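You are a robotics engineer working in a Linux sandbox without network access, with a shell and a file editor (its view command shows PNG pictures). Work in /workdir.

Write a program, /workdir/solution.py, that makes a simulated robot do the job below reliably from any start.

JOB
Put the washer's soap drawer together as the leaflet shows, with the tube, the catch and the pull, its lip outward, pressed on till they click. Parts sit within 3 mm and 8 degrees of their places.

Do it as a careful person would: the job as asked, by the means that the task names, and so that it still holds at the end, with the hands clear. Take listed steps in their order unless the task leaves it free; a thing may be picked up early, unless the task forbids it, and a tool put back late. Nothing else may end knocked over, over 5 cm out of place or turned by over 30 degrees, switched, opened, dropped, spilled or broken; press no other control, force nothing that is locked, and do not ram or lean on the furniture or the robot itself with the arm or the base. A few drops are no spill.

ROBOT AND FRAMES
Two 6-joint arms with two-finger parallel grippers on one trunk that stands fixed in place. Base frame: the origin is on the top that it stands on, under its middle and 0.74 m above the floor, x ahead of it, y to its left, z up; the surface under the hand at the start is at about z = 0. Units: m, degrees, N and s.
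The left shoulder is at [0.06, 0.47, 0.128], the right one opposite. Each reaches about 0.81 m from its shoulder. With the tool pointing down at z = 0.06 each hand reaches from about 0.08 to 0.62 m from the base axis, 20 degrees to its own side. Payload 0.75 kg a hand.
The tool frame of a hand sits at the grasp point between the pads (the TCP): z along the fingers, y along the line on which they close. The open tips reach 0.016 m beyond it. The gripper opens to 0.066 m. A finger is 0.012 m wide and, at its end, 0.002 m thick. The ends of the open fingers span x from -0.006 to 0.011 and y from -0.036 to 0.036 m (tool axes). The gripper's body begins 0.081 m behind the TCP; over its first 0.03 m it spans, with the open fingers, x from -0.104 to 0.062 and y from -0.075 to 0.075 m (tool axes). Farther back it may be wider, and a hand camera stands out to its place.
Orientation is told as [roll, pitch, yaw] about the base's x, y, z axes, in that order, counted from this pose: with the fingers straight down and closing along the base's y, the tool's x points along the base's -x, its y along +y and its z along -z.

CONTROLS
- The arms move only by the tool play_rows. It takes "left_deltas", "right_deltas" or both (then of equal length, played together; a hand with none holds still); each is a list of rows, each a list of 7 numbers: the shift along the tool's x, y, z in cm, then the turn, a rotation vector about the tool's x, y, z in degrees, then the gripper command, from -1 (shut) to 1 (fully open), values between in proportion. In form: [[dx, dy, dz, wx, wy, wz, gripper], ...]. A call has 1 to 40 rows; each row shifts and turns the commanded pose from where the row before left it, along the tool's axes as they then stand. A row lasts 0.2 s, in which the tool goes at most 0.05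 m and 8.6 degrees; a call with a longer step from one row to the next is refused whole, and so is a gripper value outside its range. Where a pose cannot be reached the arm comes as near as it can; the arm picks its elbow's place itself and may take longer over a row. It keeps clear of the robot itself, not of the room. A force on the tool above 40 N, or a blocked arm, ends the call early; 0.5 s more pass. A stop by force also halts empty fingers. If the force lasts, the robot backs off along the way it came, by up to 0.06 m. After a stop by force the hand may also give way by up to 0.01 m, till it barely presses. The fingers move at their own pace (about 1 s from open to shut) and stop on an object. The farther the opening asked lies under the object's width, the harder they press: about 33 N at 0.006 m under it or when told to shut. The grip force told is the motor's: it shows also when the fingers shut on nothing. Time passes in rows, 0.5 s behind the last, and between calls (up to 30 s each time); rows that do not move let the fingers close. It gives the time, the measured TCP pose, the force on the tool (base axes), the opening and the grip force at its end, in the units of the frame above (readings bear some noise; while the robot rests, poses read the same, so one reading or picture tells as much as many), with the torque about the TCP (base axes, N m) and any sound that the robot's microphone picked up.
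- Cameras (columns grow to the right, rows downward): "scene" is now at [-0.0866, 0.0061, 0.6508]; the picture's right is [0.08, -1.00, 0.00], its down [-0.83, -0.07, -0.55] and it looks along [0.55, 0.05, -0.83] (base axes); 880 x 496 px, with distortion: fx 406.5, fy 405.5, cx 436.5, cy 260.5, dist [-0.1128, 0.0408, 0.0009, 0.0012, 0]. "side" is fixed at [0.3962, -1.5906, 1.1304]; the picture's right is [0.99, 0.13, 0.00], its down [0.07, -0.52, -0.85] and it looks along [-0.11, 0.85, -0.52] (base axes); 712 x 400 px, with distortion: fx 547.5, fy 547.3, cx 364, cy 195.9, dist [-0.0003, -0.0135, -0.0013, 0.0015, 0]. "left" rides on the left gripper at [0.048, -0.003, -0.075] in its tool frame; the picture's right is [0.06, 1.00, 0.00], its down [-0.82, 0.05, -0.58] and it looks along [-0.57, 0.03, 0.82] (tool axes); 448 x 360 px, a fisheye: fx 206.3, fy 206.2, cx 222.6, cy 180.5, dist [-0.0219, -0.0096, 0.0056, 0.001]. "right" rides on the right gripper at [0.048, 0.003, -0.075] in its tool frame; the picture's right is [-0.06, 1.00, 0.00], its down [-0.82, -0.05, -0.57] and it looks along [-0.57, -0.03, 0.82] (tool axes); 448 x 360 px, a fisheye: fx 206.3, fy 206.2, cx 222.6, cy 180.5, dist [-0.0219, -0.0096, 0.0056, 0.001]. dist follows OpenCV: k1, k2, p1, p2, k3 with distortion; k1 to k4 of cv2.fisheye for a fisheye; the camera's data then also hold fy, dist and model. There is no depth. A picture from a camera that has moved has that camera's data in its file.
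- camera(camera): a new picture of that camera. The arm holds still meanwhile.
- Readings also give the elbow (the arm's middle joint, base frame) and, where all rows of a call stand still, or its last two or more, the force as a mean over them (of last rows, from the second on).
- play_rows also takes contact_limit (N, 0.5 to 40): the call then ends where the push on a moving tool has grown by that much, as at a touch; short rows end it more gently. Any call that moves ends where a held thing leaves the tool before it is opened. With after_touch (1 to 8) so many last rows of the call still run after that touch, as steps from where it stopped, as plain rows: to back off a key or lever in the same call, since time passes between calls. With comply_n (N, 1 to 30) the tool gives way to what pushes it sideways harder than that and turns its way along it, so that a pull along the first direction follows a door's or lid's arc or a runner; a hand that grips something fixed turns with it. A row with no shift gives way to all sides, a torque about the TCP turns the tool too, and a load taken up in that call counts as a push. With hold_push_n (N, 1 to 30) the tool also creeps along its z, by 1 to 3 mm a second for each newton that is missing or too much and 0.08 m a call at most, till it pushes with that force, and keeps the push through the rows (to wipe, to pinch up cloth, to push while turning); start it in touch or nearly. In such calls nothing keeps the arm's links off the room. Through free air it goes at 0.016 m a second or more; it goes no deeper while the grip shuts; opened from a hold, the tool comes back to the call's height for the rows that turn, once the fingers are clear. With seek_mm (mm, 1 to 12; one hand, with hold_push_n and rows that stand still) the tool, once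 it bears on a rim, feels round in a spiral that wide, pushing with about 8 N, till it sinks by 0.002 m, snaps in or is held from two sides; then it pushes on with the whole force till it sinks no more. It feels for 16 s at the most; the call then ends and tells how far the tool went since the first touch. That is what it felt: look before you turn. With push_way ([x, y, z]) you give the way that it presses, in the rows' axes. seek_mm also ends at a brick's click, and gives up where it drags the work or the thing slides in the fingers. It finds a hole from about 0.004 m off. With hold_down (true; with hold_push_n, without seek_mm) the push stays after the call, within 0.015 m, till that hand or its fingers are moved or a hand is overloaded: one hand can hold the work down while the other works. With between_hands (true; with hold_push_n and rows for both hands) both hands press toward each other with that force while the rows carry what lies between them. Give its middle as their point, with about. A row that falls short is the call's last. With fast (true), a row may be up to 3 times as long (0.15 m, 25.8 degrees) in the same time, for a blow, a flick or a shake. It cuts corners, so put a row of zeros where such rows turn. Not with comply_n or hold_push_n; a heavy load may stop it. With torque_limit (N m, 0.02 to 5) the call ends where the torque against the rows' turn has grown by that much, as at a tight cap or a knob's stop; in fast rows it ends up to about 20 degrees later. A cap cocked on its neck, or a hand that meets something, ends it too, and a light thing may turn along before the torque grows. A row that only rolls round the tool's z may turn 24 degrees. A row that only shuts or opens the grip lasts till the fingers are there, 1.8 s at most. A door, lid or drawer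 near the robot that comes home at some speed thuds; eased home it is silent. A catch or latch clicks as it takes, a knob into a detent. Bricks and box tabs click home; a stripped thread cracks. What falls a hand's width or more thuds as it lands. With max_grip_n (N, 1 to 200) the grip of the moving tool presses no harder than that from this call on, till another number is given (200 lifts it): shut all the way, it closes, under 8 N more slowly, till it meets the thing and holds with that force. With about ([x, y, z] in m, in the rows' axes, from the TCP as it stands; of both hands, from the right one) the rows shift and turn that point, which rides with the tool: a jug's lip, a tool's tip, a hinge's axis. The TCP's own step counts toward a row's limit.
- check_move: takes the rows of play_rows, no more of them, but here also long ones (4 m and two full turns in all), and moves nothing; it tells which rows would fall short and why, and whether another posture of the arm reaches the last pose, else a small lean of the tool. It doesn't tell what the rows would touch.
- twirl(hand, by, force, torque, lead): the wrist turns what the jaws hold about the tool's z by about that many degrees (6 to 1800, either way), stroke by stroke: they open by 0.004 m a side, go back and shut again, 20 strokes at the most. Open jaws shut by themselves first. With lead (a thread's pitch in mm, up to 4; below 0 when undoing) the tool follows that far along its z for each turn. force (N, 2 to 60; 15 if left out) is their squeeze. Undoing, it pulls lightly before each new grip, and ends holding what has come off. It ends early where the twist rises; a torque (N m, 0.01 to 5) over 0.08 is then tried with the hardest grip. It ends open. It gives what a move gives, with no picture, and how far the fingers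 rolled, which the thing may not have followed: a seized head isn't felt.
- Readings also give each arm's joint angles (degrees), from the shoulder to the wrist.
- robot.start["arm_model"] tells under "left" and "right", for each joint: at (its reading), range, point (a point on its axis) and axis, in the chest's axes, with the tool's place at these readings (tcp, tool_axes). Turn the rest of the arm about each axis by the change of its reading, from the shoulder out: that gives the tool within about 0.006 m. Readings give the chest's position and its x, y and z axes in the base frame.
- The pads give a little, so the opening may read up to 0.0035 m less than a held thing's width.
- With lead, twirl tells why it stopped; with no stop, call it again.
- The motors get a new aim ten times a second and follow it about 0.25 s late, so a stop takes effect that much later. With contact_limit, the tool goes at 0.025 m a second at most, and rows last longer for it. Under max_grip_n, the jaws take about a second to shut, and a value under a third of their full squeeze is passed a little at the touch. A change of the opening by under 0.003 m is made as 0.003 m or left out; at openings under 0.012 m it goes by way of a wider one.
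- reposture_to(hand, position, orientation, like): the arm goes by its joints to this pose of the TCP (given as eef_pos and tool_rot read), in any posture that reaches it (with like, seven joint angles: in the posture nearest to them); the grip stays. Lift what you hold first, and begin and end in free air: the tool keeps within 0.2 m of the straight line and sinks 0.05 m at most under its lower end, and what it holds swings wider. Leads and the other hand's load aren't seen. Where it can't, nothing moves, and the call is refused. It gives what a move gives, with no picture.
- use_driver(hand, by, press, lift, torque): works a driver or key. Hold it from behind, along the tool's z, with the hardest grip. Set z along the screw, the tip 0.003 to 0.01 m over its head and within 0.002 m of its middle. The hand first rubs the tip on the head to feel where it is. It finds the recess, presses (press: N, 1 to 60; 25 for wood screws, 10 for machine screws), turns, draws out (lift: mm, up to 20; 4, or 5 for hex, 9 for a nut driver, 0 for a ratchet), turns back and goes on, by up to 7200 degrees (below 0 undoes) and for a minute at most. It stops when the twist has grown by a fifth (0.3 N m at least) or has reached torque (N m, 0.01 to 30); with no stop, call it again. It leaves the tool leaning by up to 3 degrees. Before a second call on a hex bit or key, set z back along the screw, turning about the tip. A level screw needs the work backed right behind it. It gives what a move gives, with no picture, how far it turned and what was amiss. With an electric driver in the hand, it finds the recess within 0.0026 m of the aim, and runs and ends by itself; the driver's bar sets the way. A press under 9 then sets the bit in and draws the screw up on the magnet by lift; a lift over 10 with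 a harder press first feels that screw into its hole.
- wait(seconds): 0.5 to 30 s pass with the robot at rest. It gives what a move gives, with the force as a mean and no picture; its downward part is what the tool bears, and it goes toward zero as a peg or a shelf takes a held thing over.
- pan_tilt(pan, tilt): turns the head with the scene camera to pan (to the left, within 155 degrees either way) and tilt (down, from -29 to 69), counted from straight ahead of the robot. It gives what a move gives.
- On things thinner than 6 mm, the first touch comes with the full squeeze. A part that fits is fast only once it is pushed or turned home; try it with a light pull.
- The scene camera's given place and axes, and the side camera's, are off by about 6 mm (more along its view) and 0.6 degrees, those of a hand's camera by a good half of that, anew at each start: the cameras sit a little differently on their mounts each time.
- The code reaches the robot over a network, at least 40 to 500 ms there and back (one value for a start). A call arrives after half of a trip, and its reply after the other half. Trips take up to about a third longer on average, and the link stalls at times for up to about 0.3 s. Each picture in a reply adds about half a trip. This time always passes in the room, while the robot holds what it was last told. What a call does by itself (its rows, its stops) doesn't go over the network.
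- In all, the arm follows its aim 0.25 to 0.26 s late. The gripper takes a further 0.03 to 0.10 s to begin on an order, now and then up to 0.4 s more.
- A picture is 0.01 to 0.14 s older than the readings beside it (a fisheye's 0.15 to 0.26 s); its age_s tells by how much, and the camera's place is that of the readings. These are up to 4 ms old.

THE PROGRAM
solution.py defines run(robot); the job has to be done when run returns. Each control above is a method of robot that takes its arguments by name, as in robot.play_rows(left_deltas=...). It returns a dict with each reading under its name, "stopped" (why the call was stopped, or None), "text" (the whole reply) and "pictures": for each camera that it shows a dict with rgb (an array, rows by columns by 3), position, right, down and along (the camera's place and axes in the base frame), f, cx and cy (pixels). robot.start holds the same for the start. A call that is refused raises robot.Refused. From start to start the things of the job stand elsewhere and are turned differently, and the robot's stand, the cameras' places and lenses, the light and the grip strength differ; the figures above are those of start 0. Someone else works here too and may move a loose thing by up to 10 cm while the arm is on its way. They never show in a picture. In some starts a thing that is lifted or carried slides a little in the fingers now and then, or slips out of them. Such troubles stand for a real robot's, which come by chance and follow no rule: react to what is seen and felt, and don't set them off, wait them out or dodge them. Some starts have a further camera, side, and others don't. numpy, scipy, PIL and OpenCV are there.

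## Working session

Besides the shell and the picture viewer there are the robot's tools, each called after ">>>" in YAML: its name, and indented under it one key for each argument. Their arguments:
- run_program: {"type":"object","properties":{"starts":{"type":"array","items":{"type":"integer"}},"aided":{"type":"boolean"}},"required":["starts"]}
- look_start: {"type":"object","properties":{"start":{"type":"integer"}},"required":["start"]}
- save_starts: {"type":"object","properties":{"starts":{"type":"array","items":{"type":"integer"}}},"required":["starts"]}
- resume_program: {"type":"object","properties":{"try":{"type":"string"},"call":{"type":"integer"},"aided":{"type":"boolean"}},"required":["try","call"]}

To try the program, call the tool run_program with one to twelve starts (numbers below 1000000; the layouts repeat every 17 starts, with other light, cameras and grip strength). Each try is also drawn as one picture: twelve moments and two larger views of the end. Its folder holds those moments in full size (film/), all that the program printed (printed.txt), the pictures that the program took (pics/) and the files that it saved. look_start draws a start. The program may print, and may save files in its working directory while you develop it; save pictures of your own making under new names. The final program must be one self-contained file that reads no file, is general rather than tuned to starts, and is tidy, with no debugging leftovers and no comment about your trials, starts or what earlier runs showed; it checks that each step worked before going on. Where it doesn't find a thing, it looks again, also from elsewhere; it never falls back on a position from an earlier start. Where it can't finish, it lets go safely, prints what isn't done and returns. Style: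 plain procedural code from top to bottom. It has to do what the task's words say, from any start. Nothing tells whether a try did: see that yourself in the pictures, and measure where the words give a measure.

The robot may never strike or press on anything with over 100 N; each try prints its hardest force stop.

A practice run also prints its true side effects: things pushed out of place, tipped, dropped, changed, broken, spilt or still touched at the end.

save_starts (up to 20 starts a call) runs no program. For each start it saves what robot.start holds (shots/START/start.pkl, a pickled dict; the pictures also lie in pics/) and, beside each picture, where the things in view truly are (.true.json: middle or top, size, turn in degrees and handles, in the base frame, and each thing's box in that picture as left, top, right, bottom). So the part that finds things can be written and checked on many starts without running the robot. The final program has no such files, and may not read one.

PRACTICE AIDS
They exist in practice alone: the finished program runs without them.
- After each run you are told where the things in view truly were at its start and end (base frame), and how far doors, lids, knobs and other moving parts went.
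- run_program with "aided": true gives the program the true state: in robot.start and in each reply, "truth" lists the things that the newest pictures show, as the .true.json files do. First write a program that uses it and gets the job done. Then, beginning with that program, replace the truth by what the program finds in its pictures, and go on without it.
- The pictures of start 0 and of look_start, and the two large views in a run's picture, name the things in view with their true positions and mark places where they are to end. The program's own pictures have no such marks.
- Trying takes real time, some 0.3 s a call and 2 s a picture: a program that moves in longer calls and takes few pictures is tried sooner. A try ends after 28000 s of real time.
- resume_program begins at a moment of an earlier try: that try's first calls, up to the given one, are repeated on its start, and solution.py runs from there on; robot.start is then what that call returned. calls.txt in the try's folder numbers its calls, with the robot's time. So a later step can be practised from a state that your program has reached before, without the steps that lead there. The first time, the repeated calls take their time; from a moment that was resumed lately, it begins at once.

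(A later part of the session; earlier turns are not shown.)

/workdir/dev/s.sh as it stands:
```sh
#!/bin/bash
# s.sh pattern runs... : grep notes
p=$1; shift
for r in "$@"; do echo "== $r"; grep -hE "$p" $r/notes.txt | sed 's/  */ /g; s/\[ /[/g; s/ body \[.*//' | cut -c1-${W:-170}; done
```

>>> run_program:
  starts: [68,69,70,71,72,73,74,75,78,81,83,84]
  aided: false

```text
start 68: the program ran to its end; ended at 425 s after 188 calls; force stops 0; side effects: none; picture: runs/027_start68/film.png
truly, at the start (base frame, m): soap drawer body middle [0.274, 0.077, 0.022], turned 94.0 degrees; siphon cap middle [0.365, -0.229, 0.022], turned 48.0 degrees; softener cover middle [0.112, 0.013, 0.012], turned 8.0 degrees; liquid gate middle [0.349, 0.26, 0.033], turned -122.0 degrees; soak divider middle [0.395, 0.231, 0.033], turned -122.0 degrees; bleach cup middle [0.081, -0.255, 0.027], turned 88.0 degrees; drawer front middle [0.205, 0.278, 0.032], turned -76.0 degrees; siphon tube middle [0.426, -0.038, 0.008], turned 58.0 degrees; release catch middle [0.292, -0.064, 0.008], turned -63.0 degrees; drawer pull middle [0.378, 0.441, 0.007], turned -127.0 degrees; divider holder middle [0.372, 0.246, 0.011], turned -122.0 degrees; soap drawer leaflet middle [0.589, 0.029, 0.133], turned -94.0 degrees
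truly, at the end (base frame, m): soap drawer body middle [0.274, 0.077, 0.022], turned 94.0 degrees; siphon cap middle [0.365, -0.229, 0.022], turned 48.0 degrees; softener cover middle [0.112, 0.013, 0.012], turned 8.0 degrees; liquid gate middle [0.349, 0.26, 0.033], turned -122.0 degrees; soak divider middle [0.395, 0.231, 0.033], turned -122.0 degrees; bleach cup middle [0.081, -0.255, 0.027], turned 88.0 degrees; drawer front middle [0.205, 0.278, 0.032], turned -76.0 degrees; siphon tube middle [0.241, 0.075, 0.025], turned -21.0 degrees; release catch middle [0.292, -0.064, 0.008], turned -63.0 degrees; drawer pull middle [0.378, 0.441, 0.007], turned -127.0 degrees; divider holder middle [0.372, 0.246, 0.011], turned -122.0 degrees
Setback with the tube: stopped in row 3 (right hand): the held thing left the tool; the commanded pose is now the measured one
Setback with the tube: there is no way to get at the tube
Setback with the tube: there is no way to get at the tube
Setback with the tube: there is no way to get at the tube
Setback with the tube: there is no way to get at the tube
Setback with the tube: there is no way to get at the tube
Setback with the tube: there is no way to get at the tube
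Setback with the tube: there is no way to get at the tube
Not in place: tube, cap, cover, gate, divider, cup, catch, front, pull.
real 558 cpu 78 calls 188

start 69: the program ran to its end; ended at 1003 s after 610 calls; force stops 0; side effects: none; picture: runs/027_start69/film.png
truly, at the start (base frame, m): soap drawer body middle [0.19, -0.012, 0.022], turned -162.0 degrees; siphon cap middle [0.344, -0.016, 0.022], turned -70.0 degrees; softener cover middle [0.327, -0.279, 0.012], turned -85.0 degrees; liquid gate middle [0.341, 0.205, 0.033], turned -118.0 degrees; soak divider middle [0.388, 0.18, 0.033], turned -118.0 degrees; bleach cup middle [0.454, -0.027, 0.027], turned 0.0 degrees; drawer front middle [0.256, 0.292, 0.032], turned -107.0 degrees; siphon tube middle [0.335, 0.077, 0.008], turned 62.0 degrees; release catch middle [0.397, -0.196, 0.008], turned -37.0 degrees; drawer pull middle [0.135, 0.242, 0.007], turned -112.0 degrees; divider holder middle [0.365, 0.193, 0.011], turned -118.0 degrees; soap drawer leaflet middle [0.607, -0.01, 0.133], turned -88.0 degrees
truly, at the end (base frame, m): soap drawer body middle [0.194, -0.013, 0.022], turned -161.0 degrees; siphon cap middle [0.205, -0.044, 0.034], turned 29.0 degrees; softener cover middle [0.178, 0.034, 0.047], turned 19.0 degrees; liquid gate middle [0.251, -0.026, 0.032], turned -161.0 degrees; soak divider middle [0.138, -0.006, 0.032], turned -160.0 degrees; bleach cup middle [0.162, -0.074, 0.031], turned 19.0 degrees; drawer front middle [0.164, 0.073, 0.032], turned -161.0 degrees; siphon tube middle [0.205, -0.045, 0.024], turned 49.0 degrees; release catch middle [0.221, -0.092, 0.044], turned -162.0 degrees; drawer pull middle [0.163, 0.076, 0.063], turned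 -161.0 degrees; divider holder middle [0.358, 0.195, 0.011], turned -114.0 degrees
The drawer is together.
real 1402 cpu 57 calls 610

start 70: the program ran to its end; ended at 1091 s after 568 calls; force stops 0; side effects: none; picture: runs/027_start70/film.png
truly, at the start (base frame, m): soap drawer body middle [0.341, 0.064, 0.022], turned -68.0 degrees; siphon cap middle [0.325, -0.342, 0.022], turned 159.0 degrees; softener cover middle [0.128, -0.019, 0.012], turned -40.0 degrees; liquid gate middle [0.292, 0.238, 0.033], turned -85.0 degrees; soak divider middle [0.345, 0.243, 0.033], turned -85.0 degrees; bleach cup middle [0.296, -0.09, 0.027], turned 24.0 degrees; drawer front middle [0.107, 0.201, 0.032], turned -83.0 degrees; siphon tube middle [0.215, -0.105, 0.008], turned -130.0 degrees; release catch middle [0.047, -0.193, 0.008], turned 79.0 degrees; drawer pull middle [0.441, 0.239, 0.007], turned 114.0 degrees; divider holder middle [0.319, 0.241, 0.011], turned -85.0 degrees; soap drawer leaflet middle [0.614, 0.034, 0.133], turned -84.0 degrees
truly, at the end (base frame, m): soap drawer body middle [0.241, -0.028, 0.022], turned -80.0 degrees; siphon cap middle [0.274, -0.021, 0.034], turned -161.0 degrees; softener cover middle [0.192, -0.036, 0.047], turned -80.0 degrees; liquid gate middle [0.263, 0.027, 0.032], turned -80.0 degrees; soak divider middle [0.225, -0.082, 0.032], turned -80.0 degrees; bleach cup middle [0.296, -0.068, 0.031], turned 10.0 degrees; drawer front middle [0.15, -0.043, 0.032], turned -80.0 degrees; release catch middle [0.323, -0.013, 0.044], turned 100.0 degrees; drawer pull middle [0.148, -0.044, 0.063], turned -80.0 degrees; divider holder middle [0.314, 0.24, 0.011], turned -85.0 degrees
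The drawer is together.
real 1518 cpu 96 calls 568

start 71: the program ran to its end; ended at 1243 s after 781 calls; force stops 0; side effects: none; picture: runs/027_start71/film.png
truly, at the start (base frame, m): soap drawer body middle [0.32, -0.039, 0.022], turned 91.0 degrees; siphon cap middle [0.33, -0.376, 0.022], turned -31.0 degrees; softener cover middle [0.382, -0.281, 0.012], turned -133.0 degrees; liquid gate middle [0.346, 0.13, 0.033], turned -99.0 degrees; soak divider middle [0.399, 0.121, 0.033], turned -99.0 degrees; bleach cup middle [0.219, -0.253, 0.027], turned 120.0 degrees; drawer front middle [0.232, 0.197, 0.032], turned -73.0 degrees; siphon tube middle [0.19, -0.171, 0.008], turned 144.0 degrees; release catch middle [0.47, -0.354, 0.008], turned 9.0 degrees; drawer pull middle [0.122, 0.069, 0.007], turned -92.0 degrees; divider holder middle [0.372, 0.126, 0.011], turned -99.0 degrees; soap drawer leaflet middle [0.587, -0.063, 0.133], turned -88.0 degrees
truly, at the end (base frame, m): soap drawer body middle [0.246, -0.041, 0.022], turned 121.0 degrees; siphon cap middle [0.216, -0.059, 0.034], turned 31.0 degrees; softener cover middle [0.287, -0.016, 0.047], turned -59.0 degrees; liquid gate middle [0.245, -0.1, 0.032], turned -59.0 degrees; soak divider middle [0.241, 0.014, 0.032], turned -59.0 degrees; bleach cup middle [0.179, -0.023, 0.031], turned -149.0 degrees; drawer front middle [0.324, 0.007, 0.032], turned 121.0 degrees; siphon tube middle [0.217, -0.058, 0.024], turned -34.0 degrees; release catch middle [0.174, -0.084, 0.044], turned 121.0 degrees; drawer pull middle [0.327, 0.009, 0.063], turned 121.0 degrees; divider holder middle [0.372, 0.126, 0.011], turned -99.0 degrees
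The drawer is together.
real 1808 cpu 89 calls 781

start 72: the program ran to its end; ended at 829 s after 518 calls; force stops 0; side effects: none; picture: runs/027_start72/film.png
truly, at the start (base frame, m): soap drawer body middle [0.188, -0.068, 0.022], turned -61.0 degrees; siphon cap middle [0.342, 0.0, 0.022], turned -118.0 degrees; softener cover middle [0.121, -0.274, 0.012], turned 82.0 degrees; liquid gate middle [0.251, 0.137, 0.033], turned -85.0 degrees; soak divider middle [0.304, 0.142, 0.033], turned -85.0 degrees; bleach cup middle [0.417, -0.073, 0.027], turned -37.0 degrees; drawer front middle [0.183, 0.251, 0.032], turned -85.0 degrees; siphon tube middle [0.251, -0.223, 0.008], turned 40.0 degrees; release catch middle [0.374, -0.225, 0.008], turned 25.0 degrees; drawer pull middle [-0.021, 0.167, 0.007], turned 62.0 degrees; divider holder middle [0.278, 0.14, 0.011], turned -85.0 degrees; soap drawer leaflet middle [0.578, -0.053, 0.133], turned -91.0 degrees
truly, at the end (base frame, m): soap drawer body middle [0.216, 0.003, 0.022], turned -105.0 degrees; siphon cap middle [0.248, -0.006, 0.034], turned 108.0 degrees; softener cover middle [0.169, 0.015, 0.047], turned 75.0 degrees; liquid gate middle [0.259, 0.042, 0.032], turned -106.0 degrees; soak divider middle [0.18, -0.039, 0.032], turned -105.0 degrees; bleach cup middle [0.249, -0.058, 0.031], turned -16.0 degrees; drawer front middle [0.127, 0.027, 0.032], turned -106.0 degrees; release catch middle [0.297, -0.02, 0.044], turned 74.0 degrees; drawer pull middle [0.125, 0.027, 0.063], turned -105.0 degrees; divider holder middle [0.275, 0.139, 0.011], turned -84.0 degrees
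The drawer is together.
real 1157 cpu 60 calls 518

start 73: the program ran to its end; ended at 1276 s after 661 calls; force stops 0; side effects: none; picture: runs/027_start73/film.png
truly, at the start (base frame, m): soap drawer body middle [0.154, -0.039, 0.022], turned 93.0 degrees; siphon cap middle [0.053, -0.205, 0.022], turned 111.0 degrees; softener cover middle [0.271, -0.247, 0.012], turned -110.0 degrees; liquid gate middle [0.283, 0.039, 0.033], turned -90.0 degrees; soak divider middle [0.336, 0.039, 0.033], turned -90.0 degrees; bleach cup middle [0.392, -0.321, 0.027], turned -67.0 degrees; drawer front middle [0.059, 0.146, 0.032], turned -85.0 degrees; siphon tube middle [0.182, -0.226, 0.008], turned 109.0 degrees; release catch middle [0.04, -0.289, 0.008], turned -68.0 degrees; drawer pull middle [0.241, 0.275, 0.007], turned -117.0 degrees
truly, at the end (base frame, m): soap drawer body middle [0.172, -0.118, 0.022], turned 154.0 degrees; siphon cap middle [0.158, -0.147, 0.034], turned 137.0 degrees; softener cover middle [0.194, -0.074, 0.047], turned -26.0 degrees; liquid gate middle [0.203, -0.167, 0.032], turned -26.0 degrees; soak divider middle [0.139, -0.074, 0.032], turned -27.0 degrees; bleach cup middle [0.106, -0.138, 0.031], turned 63.0 degrees; drawer front middle [0.213, -0.035, 0.032], turned 154.0 degrees; siphon tube middle [0.157, -0.148, 0.024], turned 61.0 degrees; release catch middle [0.135, -0.192, 0.044], turned -26.0 degrees; drawer pull middle [0.214, -0.033, 0.063], turned 154.0 degrees
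Setback with the cap: the cap is not where it was
The drawer is together.
real 1773 cpu 117 calls 661

start 74: the program ran to its end; ended at 1149 s after 608 calls; force stops 0; side effects: none; picture: runs/027_start74/film.png
truly, at the start (base frame, m): soap drawer body middle [0.28, 0.027, 0.022], turned -8.0 degrees; siphon cap middle [0.379, -0.219, 0.022], turned -172.0 degrees; softener cover middle [0.163, -0.236, 0.012], turned 179.0 degrees; liquid gate middle [0.341, 0.239, 0.033], turned -96.0 degrees; soak divider middle [0.394, 0.233, 0.033], turned -96.0 degrees; bleach cup middle [0.413, -0.305, 0.027], turned 14.0 degrees; drawer front middle [0.115, 0.171, 0.032], turned -115.0 degrees; siphon tube middle [0.278, -0.104, 0.008], turned 165.0 degrees; release catch middle [0.433, -0.122, 0.008], turned -89.0 degrees; drawer pull middle [0.236, 0.369, 0.007], turned 141.0 degrees; divider holder middle [0.367, 0.236, 0.011], turned -96.0 degrees; soap drawer leaflet middle [0.571, 0.154, 0.133], turned -102.0 degrees
truly, at the end (base frame, m): soap drawer body middle [0.232, 0.057, 0.022], turned 55.0 degrees; siphon cap middle [0.205, 0.077, 0.034], turned -122.0 degrees; softener cover middle [0.272, 0.03, 0.047], turned -125.0 degrees; liquid gate middle [0.178, 0.034, 0.032], turned -125.0 degrees; soak divider middle [0.281, 0.084, 0.032], turned -125.0 degrees; bleach cup middle [0.222, 0.126, 0.031], turned 55.0 degrees; drawer front middle [0.307, 0.005, 0.032], turned 55.0 degrees; siphon tube middle [0.204, 0.077, 0.024], turned 40.0 degrees; release catch middle [0.163, 0.105, 0.044], turned -125.0 degrees; drawer pull middle [0.31, 0.003, 0.063], turned 55.0 degrees; divider holder middle [0.368, 0.236, 0.011],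 turned -96.0 degrees
The drawer is together.
real 1569 cpu 75 calls 608

start 75: the program ran to its end; ended at 1410 s after 720 calls; force stops 0; side effects: none; picture: runs/027_start75/film.png
truly, at the start (base frame, m): soap drawer body middle [0.3, 0.062, 0.022], turned 63.0 degrees; siphon cap middle [0.156, -0.104, 0.022], turned -48.0 degrees; softener cover middle [0.406, -0.13, 0.012], turned -82.0 degrees; liquid gate middle [0.352, 0.271, 0.033], turned -88.0 degrees; soak divider middle [0.406, 0.273, 0.033], turned -88.0 degrees; bleach cup middle [0.239, -0.205, 0.027], turned -87.0 degrees; drawer front middle [0.248, 0.291, 0.032], turned -107.0 degrees; siphon tube middle [0.336, -0.143, 0.008], turned 136.0 degrees; release catch middle [0.401, -0.33, 0.008], turned 112.0 degrees; drawer pull middle [0.228, 0.406, 0.007], turned -178.0 degrees; divider holder middle [0.379, 0.272, 0.011], turned -88.0 degrees; soap drawer leaflet middle [0.6, -0.069, 0.133], turned -96.0 degrees
truly, at the end (base frame, m): soap drawer body middle [0.215, -0.008, 0.022], turned 94.0 degrees; siphon cap middle [0.182, -0.01, 0.034], turned -30.0 degrees; softener cover middle [0.264, -0.004, 0.047], turned -86.0 degrees; liquid gate middle [0.188, -0.06, 0.032], turned -86.0 degrees; soak divider middle [0.236, 0.044, 0.032], turned -86.0 degrees; bleach cup middle [0.165, 0.039, 0.031], turned -87.0 degrees; drawer front middle [0.307, -0.002, 0.032], turned 94.0 degrees; siphon tube middle [0.182, -0.01, 0.024], turned -26.0 degrees; release catch middle [0.132, -0.013, 0.044], turned -86.0 degrees; drawer pull middle [0.31, -0.002, 0.063], turned 94.0 degrees; divider holder middle [0.377, 0.273, 0.011], turned -88.0 degrees
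The drawer is together.
real 1935 cpu 121 calls 720

start 78: the program ran to its end; ended at 1496 s after 720 calls; force stops 0; side effects: none; picture: runs/027_start78/film.png
truly, at the start (base frame, m): soap drawer body middle [0.287, -0.032, 0.022], turned -16.0 degrees; siphon cap middle [0.36, -0.191, 0.022], turned -42.0 degrees; softener cover middle [0.23, -0.31, 0.012], turned -69.0 degrees; liquid gate middle [0.3, 0.234, 0.033], turned -103.0 degrees; soak divider middle [0.352, 0.221, 0.033], turned -103.0 degrees; bleach cup middle [0.12, -0.104, 0.027], turned 1.0 degrees; drawer front middle [0.093, 0.222, 0.032], turned -78.0 degrees; siphon tube middle [0.114, 0.004, 0.008], turned -137.0 degrees; release catch middle [0.122, -0.206, 0.008], turned -20.0 degrees; drawer pull middle [0.244, 0.395, 0.007], turned 172.0 degrees; divider holder middle [0.326, 0.227, 0.011], turned -103.0 degrees; soap drawer leaflet middle [0.552, -0.026, 0.133], turned -78.0 degrees
truly, at the end (base frame, m): soap drawer body middle [0.27, -0.021, 0.022], turned -91.0 degrees; siphon cap middle [0.304, -0.021, 0.034], turned -109.0 degrees; softener cover middle [0.221, -0.019, 0.047], turned -91.0 degrees; liquid gate middle [0.302, 0.029, 0.032], turned 89.0 degrees; soak divider middle [0.244, -0.07, 0.032], turned 88.0 degrees; bleach cup middle [0.316, -0.072, 0.031], turned -92.0 degrees; drawer front middle [0.178, -0.019, 0.032], turned -91.0 degrees; siphon tube middle [0.303, -0.021, 0.024], turned -90.0 degrees; release catch middle [0.353, -0.022, 0.044], turned -91.0 degrees; drawer pull middle [0.175, -0.019, 0.063], turned -91.0 degrees; divider holder middle [0.322, 0.229, 0.011], turned -104.0 degrees
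The drawer is together.
real 1944 cpu 77 calls 720

start 81: the program ran to its end; ended at 1094 s after 615 calls; force stops 0; side effects: none; picture: runs/027_start81/film.png
truly, at the start (base frame, m): soap drawer body middle [0.261, 0.001, 0.022], turned -91.0 degrees; siphon cap middle [0.277, -0.122, 0.022], turned 90.0 degrees; softener cover middle [0.266, -0.348, 0.012], turned 153.0 degrees; liquid gate middle [0.325, 0.177, 0.033], turned -71.0 degrees; soak divider middle [0.376, 0.195, 0.033], turned -71.0 degrees; bleach cup middle [0.354, -0.291, 0.027], turned 147.0 degrees; drawer front middle [0.19, 0.247, 0.032], turned -61.0 degrees; siphon tube middle [0.106, -0.149, 0.008], turned 24.0 degrees; release catch middle [0.091, -0.056, 0.008], turned -89.0 degrees; drawer pull middle [0.329, 0.393, 0.007], turned 37.0 degrees; divider holder middle [0.351, 0.186, 0.011], turned -71.0 degrees; soap drawer leaflet middle [0.579, -0.012, 0.133], turned -78.0 degrees
truly, at the end (base frame, m): soap drawer body middle [0.262, 0.002, 0.022], turned -90.0 degrees; siphon cap middle [0.295, 0.001, 0.034], turned 76.0 degrees; softener cover middle [0.212, 0.002, 0.047], turned -90.0 degrees; liquid gate middle [0.293, 0.052, 0.032], turned -91.0 degrees; soak divider middle [0.237, -0.048, 0.032], turned -90.0 degrees; bleach cup middle [0.308, -0.049, 0.031], turned 180.0 degrees; drawer front middle [0.169, 0.002, 0.032], turned -90.0 degrees; siphon tube middle [0.295, 0.002, 0.024], turned -180.0 degrees; release catch middle [0.345, 0.001, 0.044], turned 90.0 degrees; drawer pull middle [0.166, 0.002, 0.063], turned -90.0 degrees; divider holder middle [0.352, 0.186, 0.011], turned -70.0 degrees
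The drawer is together.
real 1496 cpu 84 calls 615

start 83: the program ran to its end; ended at 1068 s after 599 calls; force stops 0; side effects: none; picture: runs/027_start83/film.png
truly, at the start (base frame, m): soap drawer body middle [0.26, -0.006, 0.022], turned 86.0 degrees; siphon cap middle [0.043, -0.095, 0.022], turned -35.0 degrees; softener cover middle [0.196, -0.315, 0.012], turned 26.0 degrees; liquid gate middle [0.316, 0.181, 0.033], turned -112.0 degrees; soak divider middle [0.366, 0.161, 0.033], turned -112.0 degrees; bleach cup middle [0.25, -0.171, 0.027], turned 78.0 degrees; drawer front middle [0.125, 0.09, 0.032], turned -94.0 degrees; siphon tube middle [0.281, -0.248, 0.008], turned 174.0 degrees; release catch middle [0.176, -0.172, 0.008], turned 41.0 degrees; drawer pull middle [0.4, 0.299, 0.007], turned -29.0 degrees; divider holder middle [0.341, 0.171, 0.011], turned -112.0 degrees; soap drawer leaflet middle [0.563, -0.051, 0.133], turned -95.0 degrees
truly, at the end (base frame, m): soap drawer body middle [0.245, 0.029, 0.022], turned 85.0 degrees; siphon cap middle [0.212, 0.033, 0.034], turned -67.0 degrees; softener cover middle [0.294, 0.026, 0.047], turned 85.0 degrees; liquid gate middle [0.211, -0.018, 0.032], turned -94.0 degrees; soak divider middle [0.274, 0.078, 0.032], turned -95.0 degrees; bleach cup middle [0.201, 0.083, 0.031], turned 85.0 degrees; drawer front middle [0.337, 0.022, 0.032], turned 85.0 degrees; release catch middle [0.162, 0.036, 0.044], turned 86.0 degrees; drawer pull middle [0.34, 0.022, 0.063], turned 86.0 degrees; divider holder middle [0.34, 0.173, 0.011], turned -112.0 degrees
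Setback with the cup: the cup is not where it was
The drawer is together.
real 1465 cpu 88 calls 599

start 84: the program ran to its end; ended at 1253 s after 772 calls; force stops 0; side effects: none; picture: runs/027_start84/film.png
truly, at the start (base frame, m): soap drawer body middle [0.276, -0.081, 0.022], turned -104.0 degrees; siphon cap middle [0.276, -0.255, 0.022], turned -114.0 degrees; softener cover middle [0.341, -0.36, 0.012], turned -48.0 degrees; liquid gate middle [0.34, 0.131, 0.033], turned -86.0 degrees; soak divider middle [0.394, 0.135, 0.033], turned -86.0 degrees; bleach cup middle [0.362, -0.272, 0.027], turned -150.0 degrees; drawer front middle [0.211, 0.133, 0.032], turned -52.0 degrees; siphon tube middle [0.218, -0.253, 0.008], turned -42.0 degrees; release catch middle [0.296, -0.486, 0.008], turned 43.0 degrees; drawer pull middle [0.381, 0.292, 0.007], turned -124.0 degrees; divider holder middle [0.367, 0.133, 0.011], turned -86.0 degrees; soap drawer leaflet middle [0.58, -0.016, 0.133], turned -81.0 degrees
truly, at the end (base frame, m): soap drawer body middle [0.202, -0.034, 0.022], turned -134.0 degrees; siphon cap middle [0.226, -0.056, 0.034], turned -148.0 degrees; softener cover middle [0.167, 0.0, 0.047], turned 46.0 degrees; liquid gate middle [0.259, -0.019, 0.032], turned -134.0 degrees; soak divider middle [0.15, -0.052, 0.032], turned -134.0 degrees; bleach cup middle [0.201, -0.102, 0.031], turned -134.0 degrees; drawer front middle [0.135, 0.031, 0.032], turned -134.0 degrees; siphon tube middle [0.226, -0.057, 0.024], turned -117.0 degrees; release catch middle [0.262, -0.092, 0.044], turned 46.0 degrees; drawer pull middle [0.133, 0.033, 0.063], turned -134.0 degrees; divider holder middle [0.366, 0.133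, 0.011], turned -86.0 degrees
The drawer is together.
real 1813 cpu 102 calls 772
```

```bash
cd /workdir; ls runs/027_start69 runs/027_start68; ls runs | tail -14; tail -5 runs/027_start69/calls.txt | cut -c1-200; W=200 dev/s.sh "SETBACK|LOAD|PRESS ON|WONT|HOLD CH" runs/027_*
```

```text
runs/027_start68:
calls.txt
ck
film
film.png
notes.txt
pics
printed.txt
raw
shown
solution.py

runs/027_start69:
calls.txt
ck
film
film.png
notes.txt
pics
printed.txt
raw
shown
solution.py
026_start7
026_start9
027_start68
027_start69
027_start70
027_start71
027_start72
027_start73
027_start74
027_start75
027_start78
027_start81
027_start83
027_start84
606 996.3 s play_rows
607 998.1 s play_rows
608 1001.8 s play_rows
609 1003.0 s pan_tilt
610 1003.1 s camera
== runs/027_start68
[148 312s] SETBACK stopped in row 3 (right hand): the held thing left the tool; the commanded pose is now the measured one
[148 312s] LOAD tube 0.00 0.01 [0.23 0.07 0.05]
[155 332s] SETBACK there is no way to get at the tube
[160 347s] SETBACK there is no way to get at the tube
[165 362s] SETBACK there is no way to get at the tube
[170 377s] SETBACK there is no way to get at the tube
[175 392s] SETBACK there is no way to get at the tube
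[180 405s] SETBACK there is no way to get at the tube
[185 419s] SETBACK there is no way to get at the tube
== runs/027_start69
[484 809s] HOLD CHANGED
== runs/027_start70
[431 847s] HOLD CHANGED
== runs/027_start71
[72 176s] HOLD CHANGED
[179 337s] PRESS ON TOP tube right 0.00
[206 370s] PRESS ON TOP tube right 0.00
[362 604s] HOLD CHANGED
[502 809s] HOLD CHANGED
== runs/027_start72
[69 149s] HOLD CHANGED
[399 628s] HOLD CHANGED
== runs/027_start73
[71 204s] HOLD CHANGED
[121 307s] HOLD CHANGED
[168 386s] SETBACK the cap is not where it was
[242 523s] HOLD CHANGED
== runs/027_start74
[336 660s] HOLD CHANGED
== runs/027_start75
[164 418s] HOLD CHANGED
[183 450s] HOLD CHANGED
[371 772s] HOLD CHANGED
[595 1179s] HOLD CHANGED
[599 1186s] HOLD CHANGED
[637 1254s] HOLD CHANGED
== runs/027_start78
[123 314s] HOLD CHANGED
[172 415s] HOLD CHANGED
[521 1089s] HOLD CHANGED
[570 1195s] HOLD CHANGED
== runs/027_start81
== runs/027_start83
[125 282s] HOLD CHANGED
[182 372s] HOLD CHANGED
[377 675s] SETBACK the cup is not where it was
== runs/027_start84
[99 239s] HOLD CHANGED
[232 449s] HOLD CHANGED
[276 506s] HOLD CHANGED
[380 644s] WONT GO IN cover
[612 997s] HOLD CHANGED
```

View /workdir/runs/027_start68/film.png

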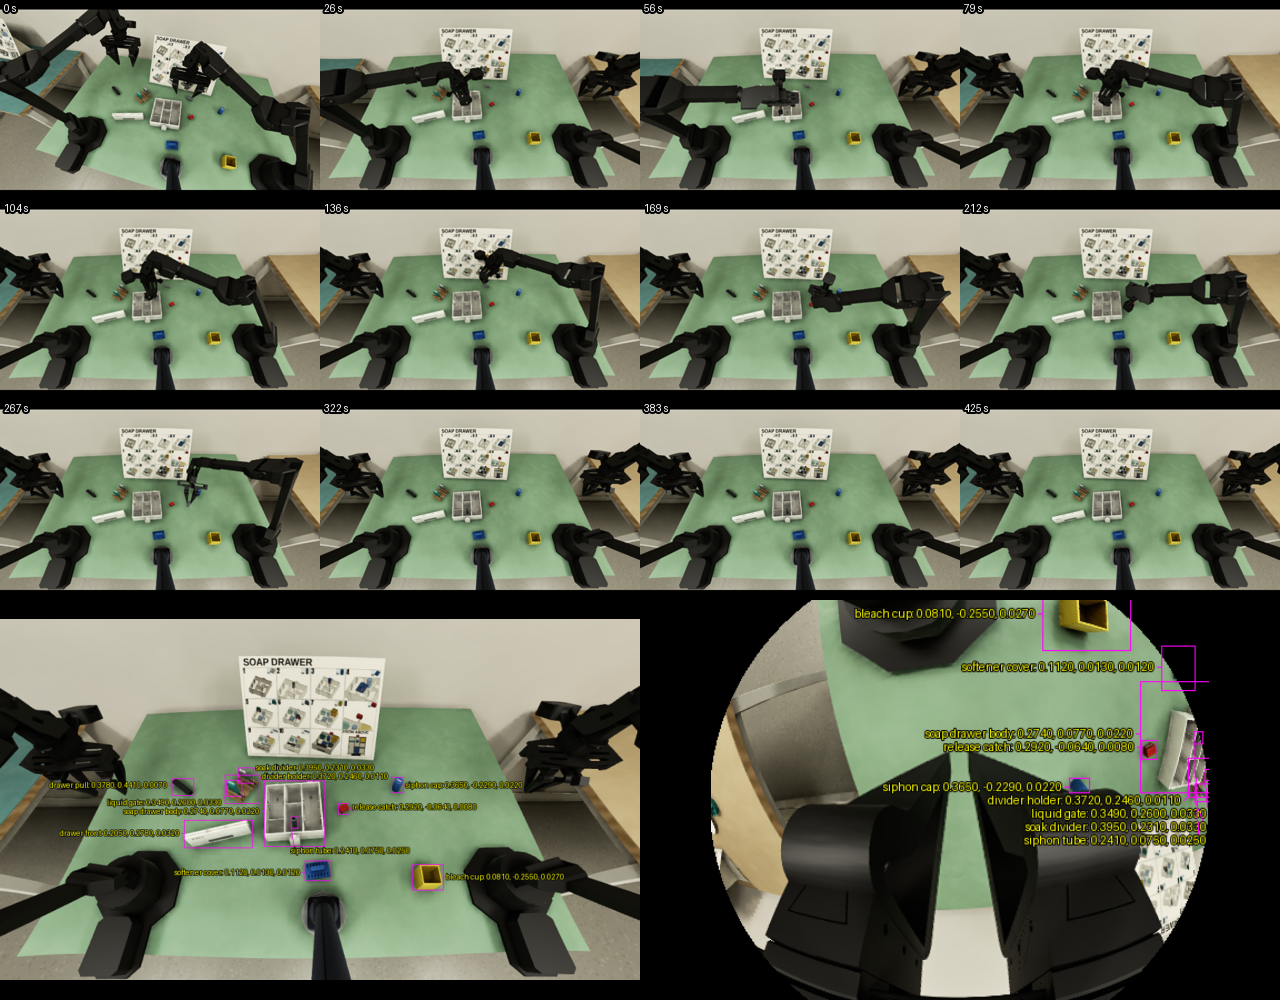

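```bash
cd /workdir; cat > dev/endcheck.py <<'EOF'
# rows: start | body x y yaw | then x y z yaw (mm) for cap cover gate divider cup front catch pull
import sys, numpy as np
SE=dict(cap=(0,38,33.8,1),cover=(0,-45.3,46.5,180),gate=(-50.4,35,31.8,180),divider=(50.4,-20,31.8,180),cup=(50.4,52.3,30.9,90),front=(0,-87.4,31.5,360),catch=(0,88.5,43.9,180),pull=(0,-90,62.8,360))
for l in sys.stdin:
    v=[float(x) for x in l.split()]
    if not v: continue
    b,a=np.array(v[1:3]),np.radians(v[3]); R=np.array([[np.cos(a),np.sin(a)],[-np.sin(a),np.cos(a)]]); o=[]
    for k,(n,s) in enumerate(SE.items()):
        p=v[4+4*k:8+4*k]; q=R@(np.array(p[:2])-b)+[0,4.65]
        o.append((np.linalg.norm([*(q-s[:2]),p[2]-s[2]]),abs((p[3]-v[3]+s[3]/2)%s[3]-s[3]/2),n))
    print(int(v[0]),'worst off %.1f mm (%s), worst turn %.0f deg'%(max(o)[0],max(o)[2],max(x[1] for x in o)))
EOF
python dev/endcheck.py <<'EOF'
69 194 -13 -161 205 -44 34 29 178 34 47 19 251 -26 32 -161 138 -6 32 -160 162 -74 31 19 164 73 32 -161 221 -92 44 -162 163 76 63 -161
70 241 -28 -80 274 -21 34 -161 192 -36 47 -80 263 27 32 -80 225 -82 32 -80 296 -68 31 10 150 -43 32 -80 323 -13 44 100 148 -44 63 -80
71 246 -41 121 216 -59 34 31 287 -16 47 -59 245 -100 32 -59 241 14 32 -59 179 -23 31 -149 324 7 32 121 174 -84 44 121 327 9 63 121
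72 216 3 -105 248 -6 34 108 169 15 47 75 259 42 32 -106 180 -39 32 -105 249 -58 31 -16 127 27 32 -106 297 -20 44 74 125 27 63 -105
73 172 -118 154 158 -147 34 137 194 -74 47 -26 203 -167 32 -26 139 -74 32 -27 106 -138 31 63 213 -35 32 154 135 -192 44 -26 214 -33 63 154
74 232 57 55 205 77 34 -122 272 30 47 -125 178 34 32 -125 281 84 32 -125 222 126 31 55 307 5 32 55 163 105 44 -125 310 3 63 55
75 215 -8 94 182 -10 34 -30 264 -4 47 -86 188 -60 32 -86 236 44 32 -86 165 39 31 -87 307 -2 32 94 132 -13 44 -86 310 -2 63 94
78 270 -21 -91 304 -21 34 -109 221 -19 47 -91 302 29 32 89 244 -70 32 88 316 -72 31 -92 178 -19 32 -91 353 -22 44 -91 175 -19 63 -91
81 262 2 -90 295 1 34 76 212 2 47 -90 293 52 32 -91 237 -48 32 -90 308 -49 31 180 169 2 32 -90 345 1 44 90 166 2 63 -90
83 245 29 85 212 33 34 -67 294 26 47 85 211 -18 32 -94 274 78 32 -95 201 83 31 85 337 22 32 85 162 36 44 86 340 22 63 86
84 202 -34 -134 226 -56 34 -148 167 0 47 46 259 -19 32 -134 150 -52 32 -134 201 -102 31 -134 135 31 32 -134 262 -92 44 46 133 33 63 -134
EOF
W=150 dev/s.sh "END tube|MOVE tube|PLAN tube|PRESS ON|seated tube|peck|down \[|down [0-9-]|eased|REPLY|CHECKP" runs/027_start71 | head -50
```

```text
69 worst off 1.1 mm (front), worst turn 1 deg
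70 worst off 1.5 mm (cup), worst turn 0 deg
71 worst off 2.0 mm (cover), worst turn 0 deg
72 worst off 1.9 mm (gate), worst turn 1 deg
73 worst off 1.5 mm (divider), worst turn 1 deg
74 worst off 2.0 mm (cover), worst turn 0 deg
75 worst off 1.1 mm (cover), worst turn 1 deg
78 worst off 1.6 mm (cover), worst turn 1 deg
81 worst off 1.8 mm (cup), worst turn 1 deg
83 worst off 1.6 mm (cover), worst turn 1 deg
84 worst off 1.6 mm (pull), worst turn 0 deg
== runs/027_start71
[0 0s] CHECKPOINT 0 tube
[56 145s] CHECKPOINT 56 tube
[56 145s] MOVE tube right 2.21 [0.19 -0.16 0.04] [86.45 32.8 102.09 -31.6 72.51 143.49] [94.39 29.28 112.96 -51.32 67. -38.33]
[76 182s] put down [-3.86 -0.58 -9.56 1.15 -0.64 -0.64]
[78 185s] CHECKPOINT 78 tube
[80 190s] END tube 0.72 0.88 
[80 190s] CHECKPOINT 80 tube
[80 190s] MOVE tube right 1.02 [0.11 -0.15 0.01] [91.82 27.82 112.57 -48.54 63.15 -42.55] [63.53 36.48 98.52 31.81 81.3 -148.76]
[102 225s] put down [-0.63 0.62 -0.4 0.03 0.07 -0.63]
[104 228s] CHECKPOINT 104 tube
[104 228s] MOVE tube right 1.65 [0.09 -0.16 0. ] [112.49 21.18 126.02 -57.25 54.22 140.13] [112.28 22.77 119.99 -49.21 61.89 -40.28]
[127 270s] put down [1.73 -0.32 -0.58 -0.81 -0.21 0.88]
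[129 273s] CHECKPOINT 129 tube
[129 273s] PLAN tube right 0.21 0.00 30 [61.55 42.95 68.87 2.31 68.01 -27.32]
[161 318s] peck 0.22 [-0.07 -0.06 3.22 0.02 -0.01 0.2 ] [0.4 0.4 1.2] 
[163 320s] down 2.30 [0.77 -0.2 1.3 -0.08 -0.21 0.21] [-0.6 -0.3 12.4] 
[175 332s] eased [-0.77 -2.54 -9.84] 1.02 [-0.7 -0.8 0.2]
[177 335s] CHECKPOINT 177 tube
[179 337s] shown 42 seated tube 0.77
[179 337s] seated tube [-0.03 0.43 0.65] 0.29 0.77 0.79 
[179 337s] PRESS ON TOP tube right 0.00
[203 366s] eased [-1.06 -1.45 0.4 ] 0.59 [0.4 -1.2 -0.1]
[206 370s] shown 45 seated tube 0.80
[206 370s] seated tube [-0.2 0.39 0.2 ] 0.33 0.80 0.81 
[206 370s] PRESS ON TOP tube right 0.00
[229 399s] eased [-0.78 -1.4 0.07] 0.47 [-0.4 -2.3 -0.1]
[232 403s] shown 48 seated tube 0.76
[232 403s] seated tube [-0.18 0.2 0.32] 0.23 0.76 0.77 
[232 403s] MOVE tube right 0.08 [0.17 -0.08 0. ] [61.65 43. 68.68 2.25 68.17 -26.33] [73.22 29.15 92.81 2.19 57.87 -34.76]
[253 431s] put down [0.17 -0.58 -0.56 0.21 0.03 0.12]
[255 434s] CHECKPOINT 255 tube
[255 434s] MOVE tube right 1.45 [0.11 -0.15 0.01] [86.13 19.12 127.27 -99.21 25.28 -48.17] [63.53 36.48 98.52 31.81 81.3 -148.76]
[277 471s] put down [0.4 -0.07 0.59 -0.55 -0.16 -0.03]
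[279 474s] CHECKPOINT 279 tube
[279 474s] MOVE tube right 1.65 [0.09 -0.16 0. ] [112.71 21.06 126.22 -57.16 54.28 140.29] [112.28 22.77 119.99 -49.21 61.89 -40.28]
[301 516s] put down [1.25 -0.78 0.32 -0.47 -0.18 0.49]
[303 519s] CHECKPOINT 303 tube
[303 519s] PLAN tube right 0.20 0.00 30 [61.66 43.12 68.66 2.25 68.06 -26.07]
[336 565s] peck -0.52 [0.09 0.15 2.48 -0.01 -0.04 0.23] [0.5 -0.2 3.7] 
[338 567s] down 3.36 [1.5 -0.38 2.36 -0.22 -0.34 0.24] [-0.9 -1.3 14.1] 
[343 572s] REPLY play_rows ['heard: snap']
[344 573s] eased [-0.37 0.21 -1.32] 0.32 [0.7 -0.8 -1.9]
[346 576s] CHECKPOINT 346 tube
[346 576s] CHECKPOINT 346 cap
[376 621s] peck -0.52 [-0.37 0.1 22.48 -0.09 -0.01 0.27] [0.2 -0.3 0.5] 
[384 629s] down 0.56 [0.5 -0.49 -0.44 -0.19 -0.07 0.31] [0.1 -1.3 11.5] 
[385 630s] eased [0.43 0.06 0.09] 0.10 [0. 1.1 0.6]
[387 633s] CHECKPOINT 387 cap
[389 636s] CHECKPOINT 389 cover
```

```bash
cd /workdir; W=150 dev/s.sh "PLAN cover|hover|peck|WONT|body near|hold cover|gripped cover" runs/027_start84 | sed -n '/PLAN cover/,$p' | head -56
```

```text
[216 419s] PLAN cover right 0.56 0.00 180 [64.5 32.85 82.45 4.13 67.36 75.85]
[228 442s] gripped cover 10.80 11.40 [-1.03 -0.5 -0.89 0.07 -0.07 -0.05]
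[230 443s] shown 52 hold cover 0.53
[230 443s] hold cover [0.63 -0.08 0.73 -0.18 -0.1 -0.09] 10.80 0.53 0.53
[232 449s] shown 53 hold cover 0.72
[232 449s] hold cover [-0.33 -0.06 -2.97 0.09 -4.02 0.14] 10.80 0.72 0.72
[236 455s] shown 55 hold cover 0.58
[236 455s] hold cover [-0.03 -0.02 -0.11 -0.04 0.1 0.06] 10.80 0.58 0.62
[236 455s] body near [-0.43 0.38 -0.09 0.01 0.02 0.01] 0.69
[241 461s] hover [0. 0.09 10.61 0.02 0.12 0.14]
[243 463s] peck 10.61 [-0.9 -0.53 10.61 -0.11 0.42 0.03] [1.3 -2.1 9.7] 
[245 466s] shown 57 hold cover 0.69
[245 466s] hold cover [-0.03 -0.13 0.08 0.16 0.3 0.15] 10.80 0.69 0.68
[249 472s] shown 59 hold cover 0.61
[249 472s] hold cover [-0.33 -0.03 -0.35 0.25 -1.46 0.15] 10.80 0.61 0.59
[249 472s] body near [-0.01 1.7 -0.08 0.03 -0.01 -0.06] 0.77
[271 499s] hover [-0.32 1.28 11.51 -0.1 0.42 -0.15]
[274 502s] peck 9.49 [-0.4 2.15 9.49 0.04 0.94 -0.35] [1.7 -3.5 16.2] 
[276 506s] shown 61 hold cover 0.64
[276 506s] hold cover [1.26 -0.42 -3.11 0.3 0.97 -0.13] 10.80 0.64 0.55
[280 512s] shown 63 hold cover 0.59
[280 512s] hold cover [0.21 0.1 0.34 0.26 -0.19 0.48] 10.80 0.59 0.58
[280 512s] body near [0.18 0.55 0.21 0.01 -0.01 -0.04] 0.69
[290 524s] hover [0.04 0.15 10.33 0.01 -0.26 0.06]
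[294 528s] peck 6.58 [-0.51 0.51 6.58 0.03 0.36 -0.11] [1.1 -0.6 12.9] 
[296 532s] shown 65 hold cover 0.55
[296 532s] hold cover [0.63 0.15 -0.03 0.75 2.35 0.52] 10.80 0.55 0.56
[300 538s] shown 67 hold cover 0.55
[300 538s] hold cover [-0.55 0.14 1.22 1.13 -2.3 0.49] 10.80 0.55 0.52
[300 538s] body near [0.29 0.36 -0.06 0.06 -0.01 -0.02] 0.79
[314 555s] hover [1.06 -0.5 9.97 0.07 0.06 0.05]
[318 559s] peck 6.38 [1.49 -0.74 6.38 0.03 0.27 -0.11] [-0.9 -3.5 12.1] 
[320 563s] shown 69 hold cover 0.57
[320 563s] hold cover [0.22 0.08 0.48 0.8 0.9 0.42] 10.80 0.57 0.55
[324 569s] shown 71 hold cover 0.53
[324 569s] hold cover [-0.34 0.07 2.02 0.55 -1.03 0.36] 10.80 0.53 0.55
[324 569s] body near [-0.01 0.5 0.08 0.02 -0.01 -0.04] 0.80
[329 575s] hover [-1.54 0.2 11.04 0.08 0.13 -0.14]
[332 578s] peck 6.54 [-0.97 -0.22 6.54 0.04 0.34 -0.19] [0.1 -0.2 10.5] 
[334 582s] shown 73 hold cover 0.59
[334 582s] hold cover [0.39 0.16 0.23 0.67 1.38 0.44] 10.80 0.59 0.58
[338 588s] shown 75 hold cover 0.52
[338 588s] hold cover [-0.35 0.11 0.57 1.11 -1.78 0.57] 10.80 0.52 0.48
[338 588s] body near [0.18 0.64 -0. 0.03 -0. -0.01] 0.70
[343 594s] hover [0.45 1. 11.06 -0.01 0.02 0.03]
[347 598s] peck 6.45 [-0.46 1.11 6.45 -0.05 0.23 -0.03] [-0.5 -1.8 12.2] 
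[349 601s] shown 77 hold cover 0.60
[349 601s] hold cover [0.22 0.1 0.63 0.77 0.75 0.24] 10.80 0.60 0.62
[353 607s] shown 79 hold cover 0.51
[353 607s] hold cover [0.31 0.18 0.49 0.48 1.1 0.08] 10.80 0.51 0.51
[353 607s] body near [0.05 0.2 0.05 0.03 -0.05 -0.03] 0.82
[362 619s] hover [0.44 -0.67 11.31 0.07 0.08 -0. ]
[365 622s] peck 6.40 [-1.1 -0.33 6.4 0.05 0.19 -0.06] [0.8 -0.7 12.2] 
[367 625s] shown 81 hold cover 0.60
[367 625s] hold cover [0.29 0.14 0.51 0.72 1.03 0.26] 10.80 0.60 0.60
[371 631s] shown 83 hold cover 0.56
```

```bash
cd /workdir; W=150 dev/s.sh "PLAN cover|hover|peck|WONT|gripped cover|put down|seated|HOLD CH" runs/027_start84 | sed -n '/WONT/,$p' | head -12; cd runs/027_start84/shown; python /workdir/dev/mont.py 052.jpg 053.jpg 055.jpg 061.jpg 065.jpg 067.jpg -c 3 -s 0.5; cat /workdir/dev/mont.py | head -20
```

```text
[380 644s] WONT GO IN cover
[387 657s] put down [-0.27 -0.24 5.57 -0.07 0.03 0.34]
[389 660s] PLAN cover right 0.49 0.00 0 [64.49 33.27 81.7 4.13 67.68 75.89]
[400 679s] gripped cover 10.80 11.40 [-0.16 0.52 -0.26 -0.26 0.26 0.02]
[412 699s] hover [-0.14 -0.23 12.02 0. -0.02 0.13]
[419 706s] peck 1.12 [-0.67 0.02 1.12 0.03 0.2 0.05] [0.1 -1.8 13.6] 
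[427 719s] shown 94 seated cover 0.80
[427 719s] seated cover [-0.09 0.01 0.39] 0.44 0.80 0.29 
[467 778s] hover [-0.85 0.12 41.22 0.03 -0.04 0.1 ]
[472 783s] peck -0.96 [0.22 0.36 30.04 0.04 -0.24 0.42] [1.4 -2. 1.6] 
[488 806s] shown 103 seated gate 0.76
[488 806s] seated gate [0.03 0.28 -0.15] 0.77 0.76 0.74 
import sys,cv2,numpy as np
def mont(files,out,cols=3,scale=1.0,rot=False,crop=None):
    ims=[]
    for f in files:
        im=cv2.imread(f) if isinstance(f,str) else f
        if crop: im=im[crop[1]:crop[3],crop[0]:crop[2]]
        if rot: im=im[::-1,::-1]
        im=cv2.resize(im,None,fx=scale,fy=scale,interpolation=cv2.INTER_CUBIC if scale>1 else cv2.INTER_AREA)
        if isinstance(f,str): cv2.putText(im,f.split('/')[-1][:-4],(3,14),0,0.5,(0,255,255),1)
        ims.append(im)
    H=max(i.shape[0] for i in ims);W=max(i.shape[1] for i in ims)
    ims=[cv2.copyMakeBorder(i,0,H-i.shape[0],0,W-i.shape[1],0) for i in ims]
    while len(ims)%cols: ims.append(np.zeros_like(ims[0]))
    cv2.imwrite(out,np.vstack([np.hstack(ims[j:j+cols]) for j in range(0,len(ims),cols)]))
if __name__=='__main__':
    import argparse
    a=argparse.ArgumentParser();a.add_argument('files',nargs='+');a.add_argument('-o',default='/workdir/pics/m.png');a.add_argument('-c',type=int,default=3);a.add_argument('-s',type=float,default=1);a.add_argument('-r',action='store_true');a.add_argument('--crop',type=int,nargs=4)
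    a=a.parse_args();mont(a.files,a.o,a.c,a.s,a.r,a.crop)
```

View /workdir/pics/m.png

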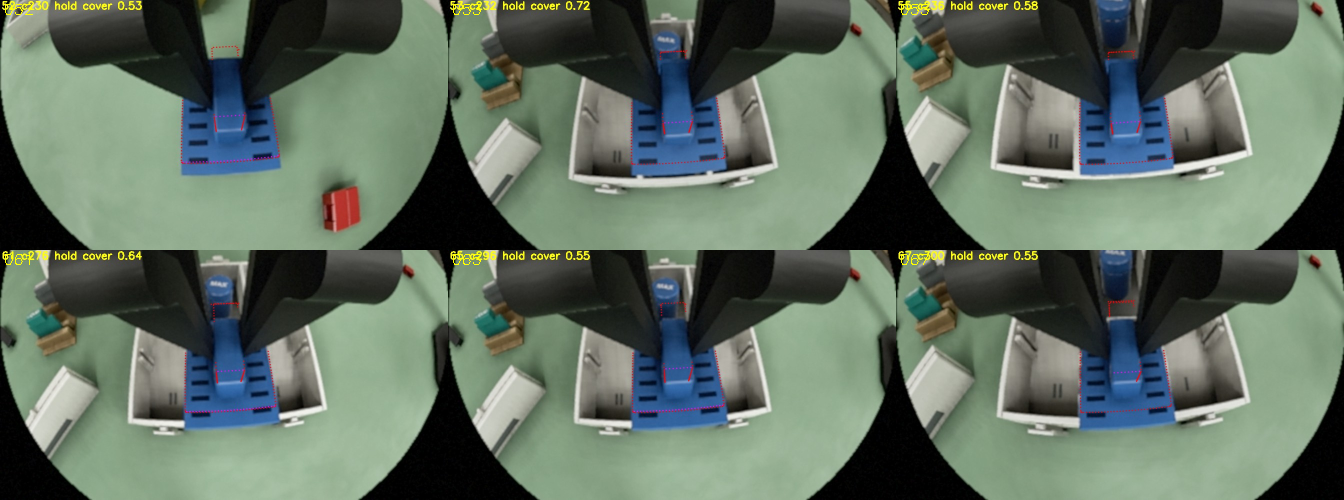

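```bash
cd /workdir; W=190 dev/s.sh "locate cover|sight cover|gripped cover|hold cover" runs/027_start84 | head -14; cd runs/027_start84/shown; python /workdir/dev/mont.py 050.jpg 051.jpg 052.jpg -c 3 -s 0.5
```

```text
== runs/027_start84
[218 425s] locate cover [-34.93 -19.76 0.26] [313.6 -373.52 0.26] 133.43 [0.36 0.48] 0.46
[218 425s] locate cover [-36.94 -21.65 0.27] [311.6 -375.41 0.26] 133.38 [0.38 0.53] 0.53
[218 425s] shown 50 sight cover 0.47
[220 430s] locate cover [-8.99 -8.69 0.42] [302.61 -384.09 0.68] 133.67 [0.5 0.66 0.5 0.63] 0.69
[220 430s] locate cover [-10.72 -10.37 0.67] [300.88 -385.77 0.94] 133.70 [0.52 0.72 0.53 0.67] 0.74
[220 430s] shown 51 sight cover 0.64
[228 442s] gripped cover 10.80 11.40 [-1.03 -0.5 -0.89 0.07 -0.07 -0.05]
[230 443s] shown 52 hold cover 0.53
[230 443s] hold cover [0.63 -0.08 0.73 -0.18 -0.1 -0.09] 10.80 0.53 0.53
[232 449s] shown 53 hold cover 0.72
[232 449s] hold cover [-0.33 -0.06 -2.97 0.09 -4.02 0.14] 10.80 0.72 0.72
[236 455s] shown 55 hold cover 0.58
[236 455s] hold cover [-0.03 -0.02 -0.11 -0.04 0.1 0.06] 10.80 0.58 0.62
```

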